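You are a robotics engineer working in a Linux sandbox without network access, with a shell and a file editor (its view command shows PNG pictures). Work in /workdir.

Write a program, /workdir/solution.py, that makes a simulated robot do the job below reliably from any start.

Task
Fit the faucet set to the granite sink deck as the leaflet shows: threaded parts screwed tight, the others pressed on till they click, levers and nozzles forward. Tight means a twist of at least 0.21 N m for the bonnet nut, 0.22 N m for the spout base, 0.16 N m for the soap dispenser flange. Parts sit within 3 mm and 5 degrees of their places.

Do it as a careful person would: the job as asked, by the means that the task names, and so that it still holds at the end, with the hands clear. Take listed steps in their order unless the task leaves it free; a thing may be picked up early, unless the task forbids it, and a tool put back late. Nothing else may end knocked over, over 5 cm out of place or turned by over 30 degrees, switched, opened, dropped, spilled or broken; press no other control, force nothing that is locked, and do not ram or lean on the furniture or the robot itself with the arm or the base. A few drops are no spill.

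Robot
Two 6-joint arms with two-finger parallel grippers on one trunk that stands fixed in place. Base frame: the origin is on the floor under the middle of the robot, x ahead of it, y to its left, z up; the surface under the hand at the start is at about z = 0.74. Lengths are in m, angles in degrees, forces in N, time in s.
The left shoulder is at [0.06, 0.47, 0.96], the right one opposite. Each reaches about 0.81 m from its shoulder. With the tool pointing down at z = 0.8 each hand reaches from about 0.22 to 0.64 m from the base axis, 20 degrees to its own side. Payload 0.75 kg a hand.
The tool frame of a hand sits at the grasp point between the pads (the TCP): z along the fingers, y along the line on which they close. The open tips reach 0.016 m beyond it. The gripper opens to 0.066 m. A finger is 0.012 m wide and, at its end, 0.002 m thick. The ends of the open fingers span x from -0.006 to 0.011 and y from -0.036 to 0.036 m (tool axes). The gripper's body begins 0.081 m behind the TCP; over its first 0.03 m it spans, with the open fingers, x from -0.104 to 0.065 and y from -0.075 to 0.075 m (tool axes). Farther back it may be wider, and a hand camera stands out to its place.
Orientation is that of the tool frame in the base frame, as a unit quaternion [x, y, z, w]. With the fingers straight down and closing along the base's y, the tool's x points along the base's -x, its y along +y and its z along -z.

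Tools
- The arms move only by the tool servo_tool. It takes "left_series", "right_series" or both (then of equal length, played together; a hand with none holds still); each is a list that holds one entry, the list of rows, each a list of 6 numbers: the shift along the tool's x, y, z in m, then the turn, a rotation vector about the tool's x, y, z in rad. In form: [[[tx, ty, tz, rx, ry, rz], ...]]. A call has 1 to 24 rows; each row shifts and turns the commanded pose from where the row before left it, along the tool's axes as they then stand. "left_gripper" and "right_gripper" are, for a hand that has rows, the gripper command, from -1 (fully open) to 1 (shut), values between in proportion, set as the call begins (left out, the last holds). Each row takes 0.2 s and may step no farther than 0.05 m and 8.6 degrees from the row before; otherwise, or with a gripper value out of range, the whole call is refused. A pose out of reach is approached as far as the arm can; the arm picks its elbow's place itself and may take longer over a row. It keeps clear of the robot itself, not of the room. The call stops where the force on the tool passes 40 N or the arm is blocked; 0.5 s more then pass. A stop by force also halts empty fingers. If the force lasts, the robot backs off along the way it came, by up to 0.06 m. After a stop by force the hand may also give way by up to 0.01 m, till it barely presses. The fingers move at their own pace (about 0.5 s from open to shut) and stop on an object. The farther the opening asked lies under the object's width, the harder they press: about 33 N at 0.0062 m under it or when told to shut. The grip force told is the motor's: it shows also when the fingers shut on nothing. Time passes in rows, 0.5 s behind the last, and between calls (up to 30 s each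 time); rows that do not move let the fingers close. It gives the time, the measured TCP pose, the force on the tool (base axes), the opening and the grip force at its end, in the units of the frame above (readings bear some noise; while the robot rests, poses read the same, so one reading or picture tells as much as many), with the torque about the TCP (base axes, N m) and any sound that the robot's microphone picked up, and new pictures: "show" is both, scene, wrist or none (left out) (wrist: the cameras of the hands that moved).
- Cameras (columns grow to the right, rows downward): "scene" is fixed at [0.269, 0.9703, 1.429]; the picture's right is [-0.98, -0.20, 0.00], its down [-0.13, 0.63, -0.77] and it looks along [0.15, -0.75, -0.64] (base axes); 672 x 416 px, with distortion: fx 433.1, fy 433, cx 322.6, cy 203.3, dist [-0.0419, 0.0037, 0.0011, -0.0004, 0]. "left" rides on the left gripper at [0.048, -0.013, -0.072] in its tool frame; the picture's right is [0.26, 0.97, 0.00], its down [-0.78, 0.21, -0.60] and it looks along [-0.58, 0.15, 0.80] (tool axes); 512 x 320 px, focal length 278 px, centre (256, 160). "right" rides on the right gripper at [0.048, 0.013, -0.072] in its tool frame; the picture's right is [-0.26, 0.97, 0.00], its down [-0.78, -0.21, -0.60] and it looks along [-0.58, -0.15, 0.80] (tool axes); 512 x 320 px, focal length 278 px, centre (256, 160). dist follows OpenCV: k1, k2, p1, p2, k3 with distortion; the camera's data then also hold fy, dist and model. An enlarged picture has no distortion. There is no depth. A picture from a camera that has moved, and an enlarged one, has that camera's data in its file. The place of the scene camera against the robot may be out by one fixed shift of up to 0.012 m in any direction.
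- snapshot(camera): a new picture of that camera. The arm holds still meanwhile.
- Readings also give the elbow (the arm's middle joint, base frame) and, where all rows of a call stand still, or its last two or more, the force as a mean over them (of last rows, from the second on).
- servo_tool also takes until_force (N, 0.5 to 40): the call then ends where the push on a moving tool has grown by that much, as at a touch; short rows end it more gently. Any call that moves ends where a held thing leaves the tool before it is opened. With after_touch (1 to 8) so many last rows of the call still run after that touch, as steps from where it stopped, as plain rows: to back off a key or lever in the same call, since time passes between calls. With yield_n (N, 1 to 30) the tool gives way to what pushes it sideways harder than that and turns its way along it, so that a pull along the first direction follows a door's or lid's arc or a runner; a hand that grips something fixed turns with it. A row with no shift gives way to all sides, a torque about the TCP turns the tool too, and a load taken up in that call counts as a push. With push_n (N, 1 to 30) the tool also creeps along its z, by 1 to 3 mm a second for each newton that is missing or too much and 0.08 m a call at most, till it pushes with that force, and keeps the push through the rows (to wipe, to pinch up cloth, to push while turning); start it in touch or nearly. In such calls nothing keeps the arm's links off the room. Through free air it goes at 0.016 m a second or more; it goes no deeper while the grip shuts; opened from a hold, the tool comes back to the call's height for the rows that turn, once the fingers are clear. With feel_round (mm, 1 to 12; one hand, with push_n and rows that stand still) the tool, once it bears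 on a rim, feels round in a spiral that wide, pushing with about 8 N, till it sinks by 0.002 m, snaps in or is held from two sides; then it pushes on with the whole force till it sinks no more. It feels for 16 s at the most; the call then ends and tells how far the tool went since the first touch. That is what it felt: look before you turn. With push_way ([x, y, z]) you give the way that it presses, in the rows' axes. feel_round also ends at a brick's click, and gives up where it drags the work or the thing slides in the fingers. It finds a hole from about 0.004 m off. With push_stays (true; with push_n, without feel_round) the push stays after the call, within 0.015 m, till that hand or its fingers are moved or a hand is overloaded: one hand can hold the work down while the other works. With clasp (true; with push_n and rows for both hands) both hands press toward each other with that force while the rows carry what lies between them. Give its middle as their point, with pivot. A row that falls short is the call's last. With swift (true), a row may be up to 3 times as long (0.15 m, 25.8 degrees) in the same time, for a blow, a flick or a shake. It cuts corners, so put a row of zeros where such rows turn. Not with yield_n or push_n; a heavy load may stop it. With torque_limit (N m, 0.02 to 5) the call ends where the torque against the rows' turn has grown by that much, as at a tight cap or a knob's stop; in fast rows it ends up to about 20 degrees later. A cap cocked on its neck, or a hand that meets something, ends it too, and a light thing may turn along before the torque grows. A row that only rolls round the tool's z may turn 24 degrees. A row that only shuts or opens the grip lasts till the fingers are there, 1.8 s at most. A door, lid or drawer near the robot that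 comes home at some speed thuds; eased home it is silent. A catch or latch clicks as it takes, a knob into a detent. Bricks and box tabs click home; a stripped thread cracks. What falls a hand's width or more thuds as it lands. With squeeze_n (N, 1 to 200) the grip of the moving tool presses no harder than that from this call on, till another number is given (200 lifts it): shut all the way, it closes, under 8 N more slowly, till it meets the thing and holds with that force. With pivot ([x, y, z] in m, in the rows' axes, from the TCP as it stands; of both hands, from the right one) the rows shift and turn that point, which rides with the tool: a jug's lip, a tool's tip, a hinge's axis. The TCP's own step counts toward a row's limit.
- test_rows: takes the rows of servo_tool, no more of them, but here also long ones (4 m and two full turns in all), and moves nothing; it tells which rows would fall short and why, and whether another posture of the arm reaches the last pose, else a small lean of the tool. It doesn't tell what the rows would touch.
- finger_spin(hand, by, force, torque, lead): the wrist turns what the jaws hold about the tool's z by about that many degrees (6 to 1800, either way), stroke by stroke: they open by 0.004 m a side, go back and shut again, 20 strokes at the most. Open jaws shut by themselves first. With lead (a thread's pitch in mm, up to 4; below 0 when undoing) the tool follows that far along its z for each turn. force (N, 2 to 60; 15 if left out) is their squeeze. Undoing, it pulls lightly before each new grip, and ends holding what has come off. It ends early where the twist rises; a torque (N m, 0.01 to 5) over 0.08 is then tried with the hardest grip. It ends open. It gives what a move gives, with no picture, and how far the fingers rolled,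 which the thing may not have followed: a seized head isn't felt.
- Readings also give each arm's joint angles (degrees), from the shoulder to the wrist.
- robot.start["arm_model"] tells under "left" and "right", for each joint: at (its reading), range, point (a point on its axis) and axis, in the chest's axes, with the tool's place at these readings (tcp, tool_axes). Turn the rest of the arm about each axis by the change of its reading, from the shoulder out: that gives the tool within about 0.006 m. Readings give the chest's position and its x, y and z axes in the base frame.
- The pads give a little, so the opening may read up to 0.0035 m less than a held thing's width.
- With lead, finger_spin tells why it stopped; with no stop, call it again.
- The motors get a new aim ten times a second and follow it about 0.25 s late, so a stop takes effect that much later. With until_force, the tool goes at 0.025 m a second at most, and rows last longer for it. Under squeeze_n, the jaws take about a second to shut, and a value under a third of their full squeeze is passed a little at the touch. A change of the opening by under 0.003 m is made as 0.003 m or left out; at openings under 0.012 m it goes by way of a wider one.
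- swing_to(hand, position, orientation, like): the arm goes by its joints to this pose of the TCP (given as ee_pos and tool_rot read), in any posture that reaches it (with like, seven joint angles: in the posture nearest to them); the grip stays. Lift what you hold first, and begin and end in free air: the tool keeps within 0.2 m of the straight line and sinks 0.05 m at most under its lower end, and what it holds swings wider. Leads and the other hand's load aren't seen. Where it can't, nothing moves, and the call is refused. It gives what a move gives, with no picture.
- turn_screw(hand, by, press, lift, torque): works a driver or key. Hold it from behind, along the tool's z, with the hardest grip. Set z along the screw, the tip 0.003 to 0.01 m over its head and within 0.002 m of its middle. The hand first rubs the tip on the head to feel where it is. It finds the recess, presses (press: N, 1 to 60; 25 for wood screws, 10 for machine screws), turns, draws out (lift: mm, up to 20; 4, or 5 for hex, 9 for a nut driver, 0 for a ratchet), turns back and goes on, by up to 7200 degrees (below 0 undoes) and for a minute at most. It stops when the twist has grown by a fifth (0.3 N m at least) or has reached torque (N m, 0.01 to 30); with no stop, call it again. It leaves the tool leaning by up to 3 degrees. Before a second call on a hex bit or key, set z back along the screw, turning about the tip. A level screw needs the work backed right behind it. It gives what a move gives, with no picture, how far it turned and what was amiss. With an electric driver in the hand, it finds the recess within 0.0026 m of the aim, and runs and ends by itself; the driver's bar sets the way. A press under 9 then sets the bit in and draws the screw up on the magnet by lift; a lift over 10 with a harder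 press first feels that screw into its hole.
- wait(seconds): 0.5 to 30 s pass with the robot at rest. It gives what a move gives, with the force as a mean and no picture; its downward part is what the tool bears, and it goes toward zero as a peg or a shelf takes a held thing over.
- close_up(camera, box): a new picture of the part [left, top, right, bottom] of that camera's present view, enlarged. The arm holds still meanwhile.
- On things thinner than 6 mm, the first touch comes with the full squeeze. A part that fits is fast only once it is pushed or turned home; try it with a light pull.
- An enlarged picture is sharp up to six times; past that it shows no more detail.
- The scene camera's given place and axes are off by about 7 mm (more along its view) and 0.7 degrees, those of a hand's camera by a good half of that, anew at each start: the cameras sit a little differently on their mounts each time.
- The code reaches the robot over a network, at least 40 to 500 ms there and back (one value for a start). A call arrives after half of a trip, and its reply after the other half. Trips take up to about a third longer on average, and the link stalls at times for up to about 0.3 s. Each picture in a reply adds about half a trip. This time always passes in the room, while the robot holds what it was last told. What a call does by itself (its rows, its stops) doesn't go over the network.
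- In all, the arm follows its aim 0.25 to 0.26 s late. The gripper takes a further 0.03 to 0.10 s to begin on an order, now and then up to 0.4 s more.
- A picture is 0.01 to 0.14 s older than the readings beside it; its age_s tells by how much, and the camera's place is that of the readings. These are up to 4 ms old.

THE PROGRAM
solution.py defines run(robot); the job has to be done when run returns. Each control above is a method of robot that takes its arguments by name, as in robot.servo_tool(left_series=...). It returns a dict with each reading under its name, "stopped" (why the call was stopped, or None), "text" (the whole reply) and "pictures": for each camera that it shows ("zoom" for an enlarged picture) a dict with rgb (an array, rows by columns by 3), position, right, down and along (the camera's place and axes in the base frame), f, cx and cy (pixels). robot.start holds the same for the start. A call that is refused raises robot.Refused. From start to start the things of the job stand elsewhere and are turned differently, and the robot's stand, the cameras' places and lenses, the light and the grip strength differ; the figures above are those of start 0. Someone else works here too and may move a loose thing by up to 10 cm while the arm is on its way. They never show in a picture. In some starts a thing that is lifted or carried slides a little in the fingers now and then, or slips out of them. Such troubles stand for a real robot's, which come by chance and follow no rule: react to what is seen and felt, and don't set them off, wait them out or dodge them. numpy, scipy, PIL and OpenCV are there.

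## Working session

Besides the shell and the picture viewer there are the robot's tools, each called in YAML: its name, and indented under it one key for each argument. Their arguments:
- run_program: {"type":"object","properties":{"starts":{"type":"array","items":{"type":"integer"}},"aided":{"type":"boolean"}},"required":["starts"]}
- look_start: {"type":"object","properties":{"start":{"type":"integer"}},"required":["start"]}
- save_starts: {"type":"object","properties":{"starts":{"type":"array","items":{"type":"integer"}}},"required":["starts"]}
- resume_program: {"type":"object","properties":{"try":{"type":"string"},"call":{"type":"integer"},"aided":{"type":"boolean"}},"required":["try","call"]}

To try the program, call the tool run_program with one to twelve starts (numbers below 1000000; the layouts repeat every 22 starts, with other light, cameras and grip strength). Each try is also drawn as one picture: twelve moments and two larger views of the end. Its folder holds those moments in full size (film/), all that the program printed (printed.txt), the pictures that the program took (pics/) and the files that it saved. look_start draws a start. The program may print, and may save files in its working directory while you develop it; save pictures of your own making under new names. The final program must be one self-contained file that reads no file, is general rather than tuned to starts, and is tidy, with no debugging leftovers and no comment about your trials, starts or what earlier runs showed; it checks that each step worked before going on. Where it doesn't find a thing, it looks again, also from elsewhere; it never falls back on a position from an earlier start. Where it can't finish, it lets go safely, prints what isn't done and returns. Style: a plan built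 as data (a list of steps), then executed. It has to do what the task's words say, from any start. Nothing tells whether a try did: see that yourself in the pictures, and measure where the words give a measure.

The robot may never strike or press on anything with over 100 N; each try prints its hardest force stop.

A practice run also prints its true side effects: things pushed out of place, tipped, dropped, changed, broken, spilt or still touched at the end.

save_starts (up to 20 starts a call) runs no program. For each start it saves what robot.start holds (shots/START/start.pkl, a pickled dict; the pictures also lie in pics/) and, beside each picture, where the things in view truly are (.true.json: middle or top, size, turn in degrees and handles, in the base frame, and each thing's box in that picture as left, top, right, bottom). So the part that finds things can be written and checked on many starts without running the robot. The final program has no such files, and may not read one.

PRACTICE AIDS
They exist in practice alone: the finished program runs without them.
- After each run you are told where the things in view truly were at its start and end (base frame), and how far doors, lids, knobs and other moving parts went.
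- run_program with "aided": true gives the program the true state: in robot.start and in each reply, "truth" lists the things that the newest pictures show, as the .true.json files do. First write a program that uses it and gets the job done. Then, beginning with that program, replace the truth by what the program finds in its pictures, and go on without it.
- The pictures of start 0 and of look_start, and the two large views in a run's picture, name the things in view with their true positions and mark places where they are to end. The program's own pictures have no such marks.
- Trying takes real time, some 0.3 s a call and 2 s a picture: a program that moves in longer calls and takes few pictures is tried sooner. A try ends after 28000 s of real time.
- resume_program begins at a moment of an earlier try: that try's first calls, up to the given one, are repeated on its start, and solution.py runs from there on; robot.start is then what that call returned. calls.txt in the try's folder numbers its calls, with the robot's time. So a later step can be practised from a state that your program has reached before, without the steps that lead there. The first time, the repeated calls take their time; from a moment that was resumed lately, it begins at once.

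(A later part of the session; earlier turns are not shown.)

```bash
cd /workdir; cut -c1-170 runs/016_start1/out.txt | sed 's/ T\[[^]]*\]//'
```

```text
MOVE red cartridge right False 3.3 [492.0 -2.0 736.2] tilt [0.22 0.26 -0.94] real 9
3 t14 r n18  at [549.4 -241.1 864.7] err [0.9 -0.3 -2.6] [-0.2 -0.0 0.2] F[-8 -3 1] gap 29.9 
   fit red cartridge score 0.62 moved [0.0 0.2 0.0] turned [-0.0 0.2 0.0] -> [553.6 -230.6 764.3]
5 t18 r n8  at [553.7 -228.4 825.0] err [-0.4 1.6 -0.5] [0.0 -0.1 0.2] F[-8 -3 2] gap 29.9 
6 t20 r n4  at [554.9 -228.2 817.3] err [0.8 1.8 1.8] [0.1 -0.2 0.4] F[1 1 3] gap 29.9 
7 t21 r n4  at [553.3 -229.4 809.2] err [-0.8 0.5 -0.3] [0.1 -0.2 0.4] F[2 1 3] gap 29.9 
8 t23 r n2  at [553.2 -229.8 808.8] err [-0.9 0.1 -0.7] [0.2 -0.1 0.1] F[1 0 5] gap 11.6 
9 t26 r n8  at [553.2 -230.2 852.6] err [-0.8 -0.3 -1.9] [0.0 0.3 0.3] F[-0 0 -5] gap 11.6 
   fit red cartridge score 0.63 moved [-1.1 -0.2 0.1] turned [0.1 -0.1 -0.0] -> [15.1 -0.2 42.0]
hold [0.6 0.6 0.6] [-0.1 0.0 -0.5]
11 t29 r n9  at [491.1 -1.0 809.6] err [-0.6 1.1 -1.2] [-0.0 0.2 0.0] F[-9 -9 1] gap 11.6 
12 t31 r n4  at [491.8 -0.4 795.5] err [0.2 1.7 -0.3] [-0.0 0.0 0.1] F[-2 -3 2] gap 11.6 
13 t33 r n4  at [491.0 -1.1 785.8] err [-0.6 1.0 -0.1] [0.1 -0.1 0.0] F[2 2 2] gap 11.6 
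14 t34 r n4  at [491.2 -1.2 780.8] err [-0.4 0.9 0.9] [0.1 -0.1 -0.0] F[1 1 4] gap 11.6 
15 t36 r n2  at [491.3 -1.2 780.8] err [-0.3 0.9 0.9] [0.1 -0.1 -0.0] F[-0 0 -0] gap 30.6 
16 t39 r n8  at [491.9 -1.3 824.5] err [0.3 0.8 -0.4] [-0.2 -0.0 0.2] F[-0 -0 -4] gap 30.6 
MOVE red cartridge left True 0.4 [621.7 231.8 804.6] tilt [0.32 -0.12 -0.94] real 31
17 t41 r n5  at [533.3 -94.1 910.2] err [313.3 455.9 -209.8] [6.1 -17.2 44.4] F[4 3 -2] gap 30.6 
18 t47 r n24  at [220.6 -549.6 1119.2] err [0.6 0.4 -0.8] [-0.2 -0.0 0.3] F[4 -1 3] gap 30.6 
19 t49 l n3  at [290.4 542.7 1115.7] err [-194.3 536.0 276.4] [9.3 16.3 43.8] F[-5 -1 -3] gap 29.9 
20 t54 l n24  at [485.6 6.5 838.1] err [0.9 -0.2 -1.3] [0.2 0.1 0.0] F[-9 10 1] gap 29.9 
   fit red cartridge score 0.65 moved [-1.9 1.5 1.3] turned [-0.3 0.4 -0.1] -> [490.0 -0.7 737.5]
22 t58 l n8  at [488.6 -1.4 798.2] err [-2.1 -0.5 -0.6] [0.0 0.1 0.0] F[-10 10 2] gap 29.9 
23 t60 l n4  at [490.2 -2.3 789.7] err [-0.4 -1.4 1.0] [-0.3 -0.1 -0.1] F[-6 5 2] gap 29.9 
24 t61 l n4  at [490.7 -0.5 781.1] err [0.0 0.3 -1.7] [-0.1 0.2 -0.3] F[-8 8 2] gap 29.9 
25 t63 l n2  at [491.1 -0.4 781.0] err [0.5 0.5 -1.8] [0.0 0.1 -0.3] F[-10 11 2] gap 11.6 
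26 t65 l n8  at [491.7 1.0 827.5] err [1.1 1.8 -0.3] [-0.1 0.1 -0.1] F[1 -0 -4] gap 11.6 
   fit red cartridge score 0.68 moved [-0.2 -0.2 -0.1] turned [0.2 0.2 -0.1] -> [15.0 -0.3 40.6]
hold [0.1 -0.5 1.9] [0.1 0.1 0.3]
28 t70 l n13  at [601.7 240.5 892.4] err [0.6 0.4 0.8] [0.1 -0.3 0.0] F[2 -1 3] gap 11.6 
   fit red cartridge score 0.36 moved [1.1 0.0 0.8] turned [0.4 -0.2 -0.2] -> [16.1 -0.5 41.5]
   fit ? score 0.54 moved [-0.4 0.2 0.7] turned [-0.3 0.3 -0.1] -> [-5.0 -2.7 4.8]
30 t73 l n5  at [622.0 232.3 890.0] err [-0.8 0.3 -1.8] [0.2 0.0 -0.0] F[-12 5 -2] gap 11.6 
31 t74 l n4  at [624.2 231.8 880.9] err [1.4 -0.2 0.2] [0.2 -0.2 -0.0] F[3 -1 3] gap 11.6 
32 t76 l n5  at [623.2 232.7 872.2] err [0.4 0.7 0.5] [0.2 -0.2 -0.1] F[2 -1 3] gap 11.6 
33 t78 l n4  at [623.7 232.7 869.8] err [0.9 0.7 2.1] [0.2 -0.3 -0.1] F[3 -1 3] gap 11.6 
34 t80 l n3  at [623.3 232.3 866.4] err [0.5 0.3 1.6] [0.2 -0.3 -0.2] F[3 -1 7] gap 11.6 push 1 
35 t82 l n4  at [623.1 232.3 866.3] err [0.3 0.3 4.9] [0.2 -0.3 -0.2] F[-10 4 6] gap 11.6 push 1 
36 t83 l n3  at [622.9 232.3 862.0] err [0.1 0.3 0.7] [0.1 -0.1 0.1] F[1 -1 9] gap 11.6 push 5 
37 t85 l n4  at [622.5 232.5 857.1] err [-0.3 0.5 0.0] [0.2 0.1 0.1] F[-4 1 10] gap 11.6 push 9 
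38 t87 l n4  at [621.7 232.2 849.0] err [-1.1 0.2 -3.1] [0.4 0.4 -0.1] F[5 -3 12] gap 11.6 push 12 
39 t88 l n5  at [622.0 232.2 846.2] err [-0.8 0.1 2.2] [0.3 0.2 -0.1] F[2 -0 20] gap 11.6 push 14 
40 t90 l n3  at [622.3 232.1 845.2] err [-0.5 0.1 4.1] [0.1 0.1 -0.2] F[0 -0 25] gap 11.6 push 19 
41 t92 l n3  at [622.7 231.8 844.0] err [-0.1 -0.2 3.8] [-0.0 -0.2 -0.2] F[3 -1 33] gap 11.6 push 24 
42 t93 l n3  at [622.5 231.8 843.9] err [-0.3 -0.2 4.9] [0.1 -0.2 -0.1] F[-4 1 34] gap 11.6 push 27 
43 t95 l n4  at [621.9 232.2 845.6] err [-0.9 0.2 2.7] [0.0 0.0 -0.0] F[-4 2 -2] gap 11.6 
pressed to -5.248298575550647
44 t96 l n2  at [622.4 232.4 846.2] err [-0.3 0.4 3.3] [0.1 -0.2 -0.1] F[1 -0 1] gap 30.3 
45 t99 l n8  at [623.3 232.4 888.1] err [0.5 0.4 0.2] [0.1 -0.1 0.2] F[-1 1 -5] gap 30.3 
46 t100 l n1  at [623.4 232.1 888.9] err [0.6 0.1 1.0] [0.0 -0.2 0.2] F[-1 0 -5] gap 30.3 
   fit ? score 0.50 moved [-0.2 0.6 0.8] turned [-0.2 0.2 -0.2] -> [-3.9 -0.7 3.9]
   fit red cartridge score 0.43 moved [0.3 0.2 3.2] turned [-0.0 0.0 -0.2] -> [620.9 232.5 804.3]
CHECK red cartridge [1.0 -0.0 -0.5] [0.2 0.0 -160.2] seat 1.9
MOVE blue cartridge right False 4.0 [492.0 -50.0 736.2] tilt [0.32 0.12 -0.94] real 81
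48 t107 l n22  at [221.7 550.8 1122.2] err [1.7 0.8 2.2] [-0.2 0.2 -0.1] F[5 1 4] gap 30.3 
49 t112 r n19  at [542.9 -283.5 867.3] err [0.9 -0.5 -0.3] [-0.0 0.2 -0.1] F[-7 -3 1] gap 30.6 
   fit blue cartridge score 0.67 moved [-0.4 0.2 -0.0] turned [0.0 0.2 0.1] -> [552.2 -286.7 764.5]
51 t115 r n8  at [552.3 -286.0 825.8] err [-0.6 0.9 0.1] [-0.0 -0.1 0.1] F[-6 -3 2] gap 30.6 
52 t117 r n4  at [555.0 -286.9 818.0] err [2.1 0.0 2.3] [0.2 -0.3 0.1] F[1 1 3] gap 30.6 
53 t119 r n4  at [552.7 -288.3 808.3] err [-0.2 -1.4 -1.4] [0.1 -0.1 -0.1] F[1 0 3] gap 30.6 
54 t121 r n2  at [552.5 -288.1 807.9] err [-0.4 -1.2 -1.8] [0.0 -0.2 -0.2] F[-1 -1 2] gap 11.6 
55 t123 r n8  at [551.2 -288.3 852.3] err [-1.8 -1.4 -2.4] [0.1 -0.0 -0.2] F[-0 -0 -5] gap 11.6 
   fit blue cartridge score 0.70 moved [-0.5 -0.4 0.1] turned [-1.1 0.2 0.4] -> [15.4 0.2 40.9]
hold [0.1 0.1 1.5] [1.1 -0.1 0.1]
57 t127 r n9  at [490.4 -50.7 808.9] err [-1.7 -1.4 -1.0] [0.0 0.1 0.1] F[-7 -7 1] gap 11.6 
58 t129 r n4  at [491.0 -49.0 796.1] err [-1.0 0.3 1.2] [0.3 0.1 0.2] F[-1 -1 2] gap 11.6 
59 t130 r n4  at [490.6 -49.6 783.2] err [-1.4 -0.3 -1.7] [-0.0 0.2 0.3] F[-2 -2 2] gap 11.6 
60 t132 r n4  at [490.9 -49.0 779.5] err [-1.1 0.3 0.6] [-0.1 0.2 0.4] F[-7 -7 5] gap 11.6 
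61 t135 r n2  at [491.1 -48.9 779.5] err [-0.9 0.4 0.6] [0.0 0.1 0.4] F[1 2 -0] gap 30.3 
62 t137 r n8  at [493.6 -47.3 825.5] err [1.5 2.0 1.6] [0.1 0.0 0.1] F[2 2 -4] gap 30.3 
MOVE blue cartridge left True 1.2 [618.6 71.8 804.6] tilt [0.40 -0.50 -0.77] real 109
63 t139 r n4  at [519.1 -109.2 890.0] err [299.1 440.8 -230.0] [0.3 -19.3 17.9] F[9 8 -1] gap 30.3 
64 t145 r n24  at [221.7 -548.7 1119.9] err [1.7 1.3 -0.1] [-0.1 0.2 0.3] F[4 -1 3] gap 30.3 
65 t146 l n1  at [247.0 546.8 1116.7] err [-240.5 570.8 283.9] [27.1 31.3 72.0] F[-4 -2 -4] gap 30.3 
66 t152 l n24  at [487.1 -22.3 832.2] err [-0.3 1.8 -0.6] [0.1 0.1 -0.2] F[-9 8 2] gap 30.3 
   fit blue cartridge score 0.64 moved [-3.5 1.1 1.4] turned [-0.1 0.4 -0.3] -> [488.3 -49.0 737.6]
68 t155 l n8  at [488.0 -44.1 798.1] err [0.1 0.9 -0.2] [-0.1 -0.1 0.0] F[-9 9 2] gap 30.3 
69 t157 l n4  at [488.1 -45.3 788.9] err [0.1 -0.2 0.5] [0.1 -0.0 -0.0] F[-9 9 3] gap 30.3 
70 t159 l n4  at [487.6 -45.7 781.6] err [-0.3 -0.6 -0.8] [0.0 0.0 -0.0] F[-9 8 3] gap 30.3 
71 t160 l n2  at [488.2 -46.0 781.7] err [0.2 -1.0 -0.6] [-0.0 0.0 0.0] F[-9 9 3] gap 11.6 
72 t163 l n8  at [487.4 -44.9 825.2] err [-0.6 0.2 -2.1] [0.3 0.3 -0.1] F[2 -2 -5] gap 11.6 
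   fit blue cartridge score 0.69 moved [-0.5 0.2 0.1] turned [0.0 0.1 0.0] -> [25.3 0.2 35.9]
hold [0.3 0.0 1.0] [0.1 -0.1 -0.0]
74 t167 l n11  at [597.6 96.4 891.6] err [1.1 -2.6 -0.3] [-0.3 -0.0 -0.0] F[3 -2 3] gap 11.6 
   fit blue cartridge score 0.47 moved [0.8 -0.1 -0.1] turned [0.3 0.3 -0.2] -> [26.1 -0.0 35.6]
   fit ? score 0.50 moved [0.9 -1.2 0.6] turned [-0.1 0.1 -0.3] -> [-0.8 -0.2 1.8]
76 t170 l n7  at [616.9 73.1 889.6] err [-0.3 -0.0 -2.3] [-0.0 0.2 0.1] F[-13 7 -1] gap 11.6 
77 t172 l n4  at [617.8 72.3 882.2] err [0.5 -0.8 1.3] [-0.1 0.1 -0.1] F[1 -1 3] gap 11.6 
78 t174 l n5  at [617.0 71.8 873.1] err [-0.3 -1.3 1.2] [-0.3 -0.0 -0.2] F[3 -2 2] gap 11.6 
79 t176 l n4  at [616.9 71.6 869.7] err [-0.3 -1.6 1.6] [-0.4 -0.1 -0.4] F[3 -2 4] gap 11.6 push 0 
80 t177 l n4  at [617.9 71.2 869.4] err [0.7 -2.0 4.7] [-1.0 -0.3 -0.2] F[8 -4 9] gap 11.6 push 0 
81 t179 l n3  at [617.7 72.5 869.0] err [0.5 -0.7 4.6] [-0.9 -0.4 0.1] F[4 -4 10] gap 11.6 push 2 
82 t180 l n3  at [617.6 72.4 868.9] err [0.3 -0.8 4.9] [-0.8 -0.5 -0.2] F[10 -6 13] gap 11.6 push 6 
83 t182 l n3  at [617.3 73.0 868.4] err [0.0 -0.1 4.5] [-0.7 -0.4 -0.1] F[9 -6 15] gap 11.6 push 11 
84 t184 l n3  at [616.3 75.4 865.9] err [-0.9 2.2 2.5] [-0.3 -0.0 -0.0] F[6 -3 21] gap 11.6 push 17 
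85 t185 l n3  at [615.9 76.1 865.3] err [-1.3 3.0 4.3] [-0.1 0.2 -0.0] F[-4 3 26] gap 11.6 push 21 
86 t187 l n3  at [615.8 76.1 864.7] err [-1.5 3.0 4.5] [-0.0 0.2 -0.1] F[-0 2 33] gap 11.6 push 27 
87 t188 l n3  at [615.6 76.4 864.6] err [-1.7 3.2 4.8] [-0.0 0.3 0.0] F[-14 10 33] gap 11.6 push 27 
88 t190 l n4  at [618.1 72.0 874.5] err [0.9 -1.1 11.0] [-0.3 -0.5 0.1] F[-12 7 0] gap 11.6 
pressed to 15.213943871550395
89 t192 l n2  at [618.6 70.9 875.2] err [1.3 -2.2 11.6] [-0.6 -0.7 0.1] F[-2 2 1] gap 30.3 
90 t194 l n8  at [618.8 72.8 909.4] err [1.5 -0.3 0.9] [0.2 -0.1 0.1] F[-2 1 -5] gap 30.3 
91 t195 l n1  at [618.8 72.5 910.6] err [1.5 -0.7 2.0] [0.2 -0.1 0.1] F[-1 0 -5] gap 30.3 
   fit ? score 0.50 moved [-0.5 -1.1 0.8] turned [-0.2 0.1 0.0] -> [-1.5 -4.4 2.1]
   fit blue cartridge score 0.10 moved [-1.3 -0.9 0.8] turned [0.2 0.1 -0.0] -> [619.4 68.5 831.3]
CHECK blue cartridge [-1.1 2.2 25.8] [-0.4 0.3 -110.3] seat 28.2
SNAP carts 92
```

View /workdir/runs/016_start1/sheet00.jpg

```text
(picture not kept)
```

```bash
cd /workdir; ls; ls src dev runs; wc -l src/*.py dev/*.py
```

```text
dev
pics
runs
shots
solution.py
src
start0
tmp
dev:
__pycache__
ba.py
base.py
draw.py
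harness.py
joints.py
k2.py
kin.py
lib.py
rz.py
world1.py

runs:
002_start1
003_start0
004_start0
005_start1
006_start1
006_start2
007_start1
007_start2
007_start3
008_start2
009_start2
010_start1
011_start1
012_start1
013_start1
014_start1
015_start1
016_start1

src:
00_head.py
10_arm.py
15_shapes.py
20_view.py
25_tmp.py
30_fit.py
40_scene.py
50_grasp.py
60_route.py
70_work.py
80_fitter.py
   86 src/00_head.py
  220 src/10_arm.py
  191 src/15_shapes.py
  180 src/20_view.py
    1 src/25_tmp.py
  107 src/30_fit.py
   92 src/40_scene.py
  132 src/50_grasp.py
   83 src/60_route.py
  108 src/70_work.py
   64 src/80_fitter.py
   74 dev/ba.py
   48 dev/base.py
   16 dev/draw.py
  102 dev/harness.py
   23 dev/joints.py
   31 dev/k2.py
   20 dev/kin.py
   23 dev/lib.py
   25 dev/rz.py
   19 dev/world1.py
 1645 total
```

```bash
cd /workdir; cat src/00_head.py src/10_arm.py
```

```text
"""Fits the faucet set to the granite sink deck.

The robot first calibrates both arms and hand cameras from overlapping pictures of the table, and finds
the deck and the parts by matching shape models to those pictures. It then works through PLAN. Each part
is looked at again, grasped with a tool tilt that can reach its station, measured in the fingers, pressed
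or screwed home, and checked. Lengths are in m and angles in rad, unless a name says otherwise.
"""
import copy
import itertools
import math
from dataclasses import dataclass, field

import cv2
import numpy as np
from scipy import ndimage
from scipy.optimize import linear_sum_assignment
from scipy.spatial import ConvexHull
from scipy.spatial.transform import Rotation

MM = 0.001
DEG = math.pi / 180
UP = np.array([0.0, 0.0, 1.0])


class Failed(Exception):
    """A step did not work."""


# ---------------------------------------------------------------- poses (4 x 4 matrices)

def turn(axis, angle):
    """Pose that turns about x (0), y (1) or z (2); the angle may be an array."""
    angle = np.asarray(angle, float)
    pose = np.broadcast_to(np.eye(4), angle.shape + (4, 4)).copy()
    i, j = (axis + 1) % 3, (axis + 2) % 3
    pose[..., i, i] = pose[..., j, j] = np.cos(angle)
    pose[..., j, i] = np.sin(angle)
    pose[..., i, j] = -np.sin(angle)
    return pose


def shift(x=0.0, y=0.0, z=0.0):
    offset = np.stack(np.broadcast_arrays(x, y, z), -1)
    pose = np.broadcast_to(np.eye(4), offset.shape[:-1] + (4, 4)).copy()
    pose[..., :3, 3] = offset
    return pose


def from_step(step):
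    """Pose from six numbers: a shift and a rotation vector."""
    pose = shift(*step[:3])
    pose[:3, :3] = Rotation.from_rotvec(step[3:]).as_matrix()
    return pose


def to_step(pose):
    return np.r_[pose[:3, 3], Rotation.from_matrix(pose[:3, :3]).as_rotvec()]


def inverse(pose):
    return np.linalg.inv(pose)


def apply(pose, points):
    return points @ np.swapaxes(pose[..., :3, :3], -1, -2) + pose[..., None, :3, 3]


def unit(vectors):
    return vectors / np.maximum(np.linalg.norm(vectors, axis=-1, keepdims=True), 1e-12)


def wrap(angle, period=2 * math.pi):
    return (angle + period / 2) % period - period / 2


def heading(pose):
    return math.atan2(pose[1, 0], pose[0, 0])


def angle_between(a, b):
    return math.acos(np.clip(unit(a) @ unit(b), -1, 1))


def hand_down(yaw, tilt):
    """Tool orientation: fingers down, then leaning by tilt so that they point along the bearing yaw."""
    return turn(2, yaw) @ turn(1, math.pi - np.asarray(tilt))
# ---------------------------------------------------------------- arms

GRIP_OPEN = 0.066
STILL = [0.0] * 6
# How far a joint stays behind its command: by friction, by friction for each N m of load, and by sagging under it.
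FRICTION = np.array([0.13, 0.43, 0.33, 0.1, 0.17, 0.17]) * DEG
FRICTION_BY_LOAD = np.array([0, 0.085, 0, 0, 0, 0]) * DEG
SAG = np.array([0, 0.18, 0.09, 0.5, 0.5, 0]) * DEG
STIFFNESS = np.array([155, 250, 330, 50, 100, 20])


class Arm:
    """One arm. Joint vectors are true angles: the readings plus the calibrated offsets and sag."""

    def __init__(self, robot, name):
        self.robot, self.name = robot, name
        self.side = 1 if name == "left" else -1
        model = robot.start["arm_model"][name]
        self.used = [i for i, (low, high) in enumerate(model["range"]) if high > low]
        self.signs = np.array([-self.side, 1, 1, -self.side, 1, -self.side])
        self.limits = np.radians(model["range"])[self.used] + np.array([5, -5]) * DEG
        shoulder, elbow, wrist = np.array(model["point"])[self.used][[1, 2, 4]]
        self.shoulder = shoulder + robot.start["chest position"]
        self.upper = np.linalg.norm(elbow - shoulder)
        self.fore = np.linalg.norm(wrist - elbow)
        self.hand = np.linalg.norm(model["tcp"] - wrist)
        self.crank = angle_between(elbow - shoulder, UP) - model["at"][self.used[1]] * DEG
        self.errors = np.zeros(len(ERROR_SPREAD))
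        self.note(robot.start)
        self.goal, self.way, self.trim, self.push = self.q, np.zeros(6), np.zeros(3), 0.0
        self.aim, self.aim_known, self.cut_short = self.aim_for(self.goal), False, False
        self.grip = -1.0

    # -- kinematics

    def chain(self, q):
        """Frames of the six joints and of the tool; q may be an array of joint vectors."""
        q = np.moveaxis(np.asarray(q), -1, 0)
        base = shift(*self.shoulder) @ turn(2, q[0])
        upper = base @ turn(1, q[1])
        elbow = upper @ shift(self.upper * math.sin(self.crank), 0, self.upper * math.cos(self.crank)) @ turn(1, q[2])
        fore = elbow @ shift(z=self.fore) @ turn(2, q[3])
        wrist = fore @ turn(1, q[4])
        roll = wrist @ turn(2, q[5])
        return base, upper, elbow, fore, wrist, roll, roll @ shift(z=self.hand)

    def solve(self, tool, near=None):
        """Joint angles for tool poses (NaN where out of reach), with the wrist posture closest to near."""
        wrist = tool[..., :3, 3] - self.hand * tool[..., :3, 2] - self.shoulder
        cosine = ((wrist ** 2).sum(-1) - self.upper ** 2 - self.fore ** 2) / (2 * self.upper * self.fore)
        bend = np.arccos(np.where(np.abs(cosine) <= 1, cosine, np.nan))
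        bearing = np.arctan2(wrist[..., 1], wrist[..., 0])
        lean = (np.arctan2(np.hypot(wrist[..., 0], wrist[..., 1]), wrist[..., 2])
                - np.arctan2(self.fore * np.sin(bend), self.upper + self.fore * np.cos(bend)))
        rest = turn(1, -lean - bend) @ turn(2, -bearing) @ tool
        q = np.stack([bearing, lean - self.crank, bend + self.crank, np.arctan2(rest[..., 1, 2], rest[..., 0, 2]),
                      np.arccos(np.clip(rest[..., 2, 2], -1, 1)), np.arctan2(rest[..., 2, 1], -rest[..., 2, 0])], -1)
        flipped = wrap(q * [1, 1, 1, 1, -1, 1] + [0, 0, 0, math.pi, 0, math.pi])
        if near is None:
            flip = np.abs(q[..., 3]) > 115 * DEG
        else:
            flip = np.abs(wrap(flipped - near)[..., 3]) < np.abs(wrap(q - near)[..., 3])
        return np.where(flip[..., None], flipped, q)

    def comfortable(self, q):
        """Within the joint limits, and away from the stretched elbow and the straight wrist."""
        inside = ((q > self.limits[:, 0]) & (q < self.limits[:, 1])).all(-1)
        return inside & (q[..., 2] > self.crank + 18 * DEG) & (q[..., 2] < 155 * DEG) & (np.abs(q[..., 4]) > 14 * DEG)

    def axes(self, q):
        frames = self.chain(q)
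        return (np.array([frame[:3, 3] for frame in frames[:6]]),
                np.array([frame[:3, k] for frame, k in zip(frames, (2, 1, 1, 2, 1, 2))]), frames[-1])

    def levers(self, q):
        """How far the tool sinks for a unit turn of each joint."""
        pivots, axes, tool = self.axes(q)
        return -np.cross(axes, tool[:3, 3] - pivots)[:, 2]

    def loads(self, q):
        """Rough torque of the arm's own weight on each joint (N m)."""
        pivots, axes, tool = self.axes(q)
        weights = [(1, (pivots[1] + pivots[2]) / 2, 8.0), (2, (pivots[2] + pivots[4]) / 2, 8.0),
                   (5, pivots[4] + 0.09 * tool[:3, 2] - 0.01 * tool[:3, 0], 9.0)]
        return np.array([sum(axes[j] @ np.cross(middle - pivots[j], -weight * UP)
                             for link, middle, weight in weights if link >= j) for j in range(6)])

    def reading_error(self, read):
        loads = self.loads(read)
        return self.errors[:6] + self.errors[6:12] * loads + self.errors[12:18] * np.tanh(loads / 0.05)

    @property
    def q(self):
        return self.read + self.reading_error(self.read)

    @property
    def pose(self):
        return self.chain(self.q)[-1]

    @property
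    def target(self):
        """The pose at which the tool is meant to be."""
        return self.chain(self.goal)[-1]

    @property
    def give(self):
        """How far the tool yields upward for each newton."""
        return (self.levers(self.goal) ** 2 / STIFFNESS).sum()

    # -- motion

    def note(self, reply):
        """Takes over the readings of a reply."""
        self.reply = reply
        tool = shift(*reply[self.name + "_ee_pos"])
        tool[:3, :3] = Rotation.from_quat(reply[self.name + "_tool_rot"]).as_matrix()
        coarse = np.radians(reply[self.name + "_joint angles"])[self.used] * self.signs
        pivots, axes, rough = self.axes(coarse)
        moves = np.cross(axes, rough[:3, 3] - pivots).T
        self.read = coarse + moves.T @ np.linalg.solve(moves @ moves.T + 0.01 * np.eye(3), tool[:3, 3] - rough[:3, 3])
        self.force = np.array(reply.get(self.name + "_mean force", reply[self.name + "_wrist_force"]))
        self.torque = np.array(reply[self.name + "_torque"])
        self.gap = reply[self.name + "_finger_gap"]
        return reply

    def aim_for(self, q):
        """The pose to command so that the soft joints, moving their present way, get to q."""
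        loads = self.loads(q)
        lead = (FRICTION + FRICTION_BY_LOAD * np.abs(loads)) * self.way - SAG * loads
        lead += self.levers(q) * self.push / STIFFNESS
        return shift(*self.trim) @ self.chain(q - self.reading_error(q - self.errors[:6]) + lead)[-1]

    def call(self, rows, **options):
        """One servo call. If it is cut short or steers by itself, the commanded pose has to be guessed."""
        reply = self.note(self.robot.servo_tool(**{self.name + "_series": [rows], self.name + "_gripper": self.grip}, **options))
        self.cut_short = bool(reply["stopped"]) or "out of reach" in reply["text"]
        if self.cut_short or "push_n" in options:
            self.goal, self.aim_known = self.q, False
            self.aim = self.aim_for(self.goal)
        return reply

    def play(self, path, rest=2, show="none", **options):
        """Moves through joint vectors that lie close together, one row for each."""
        rows = []
        for q in path:
            self.way = np.clip(self.way + (q - self.goal) / (0.3 * DEG), -1, 1)
            if self.chain(q)[-1][2, 3] < self.target[2, 3] and abs(q[1] - self.goal[1]) < 1 * DEG:
                self.way[1] = 1
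            self.goal, aim = q, self.aim_for(q)
            step = to_step(inverse(self.aim) @ aim)
            count = int(max(np.linalg.norm(step[:3]) / 0.048, np.linalg.norm(step[3:]) / (8.4 * DEG))) + 1
            poses = [from_step(step * k / count) for k in range(count + 1)]
            rows += [to_step(inverse(a) @ b).tolist() for a, b in zip(poses, poses[1:])]
            self.aim = aim
        rows += [STILL] * rest
        for first in range(-(-len(rows) % 24), len(rows), 24):
            self.call(rows[max(first, 0):first + 24], show=show if first + 24 == len(rows) else "none", **options)
            if self.cut_short:
                break
        return self.reply

    def legs(self, vias, pace=1.0):
        """Joint vectors from the present goal through the vias, about a row apart."""
        path = [self.goal]
        for q in vias:
            tools = self.chain(np.linspace(path[-1], q, 9))[-1]
            steps = np.array([to_step(step) for step in inverse(tools[:-1]) @ tools[1:]])
            rows = max(np.linalg.norm(steps[:, :3], axis=1).max() / 0.04, np.linalg.norm(steps[:, 3:], axis=1).max() / (7.5 * DEG))
            path += list(np.linspace(path[-1], q, int(8 * rows / pace) + 2)[1:])
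        return path[1:]

    def through(self, tools):
        """Joint vectors for a series of tool poses."""
        path = [self.goal]
        for tool in tools:
            path.append(self.solve(tool, path[-1]))
        if np.isnan(path).any():
            raise Failed("out of reach")
        return path[1:]

    def glide(self, tool, step=0.012, **options):
        """Moves the tool in a straight line."""
        start = self.target
        change = to_step(inverse(start) @ tool)
        count = int(max(np.linalg.norm(change[:3]), np.linalg.norm(change[3:]) * 0.15) / step) + 1
        return self.play(self.through([start @ from_step(change * (k + 1) / count) for k in range(count)]), **options)

    def learn_trim(self, gain=(0.7, 0.7, 0.7)):
        """Corrects the following commands by what the arm now falls short of its goal."""
        self.trim = self.trim + np.multiply(gain, (self.target - self.pose)[:3, 3])

    def descend(self, tool, stops=(0.016, 0.006), **options):
        """Comes down to a pose by way of stops above it, at which the aim is corrected."""
        for height in stops:
            self.glide(shift(z=height) @ tool, step=0.008)
            self.learn_trim()
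        return self.glide(tool, step=0.004, **options)

    def swing(self, q):
        """Goes to q by the joints, which also makes the commanded pose known again."""
        self.trim, self.push = np.zeros(3), 0.0
        aim = self.aim_for(q)
        like = np.zeros(7)
        like[self.used] = np.degrees(q * self.signs)
        self.note(self.robot.swing_to(hand=self.name, position=aim[:3, 3].tolist(), like=like.tolist(),
                                      orientation=Rotation.from_matrix(aim[:3, :3]).as_quat().tolist()))
        self.goal, self.aim, self.aim_known = q, aim, True

    def set_gap(self, gap):
        self.grip = float(np.clip(1 - 2 * gap / GRIP_OPEN, -1, 1))

    def fingers(self, gap, **options):
        self.set_gap(gap)
        return self.call([STILL] * 2, **options)

    def view(self):
        """The picture that came with the last move, or a new one."""
        if self.name not in self.reply["pictures"]:
            self.call([STILL], show="wrist")
        return View(self, self.reply["pictures"][self.name])
```

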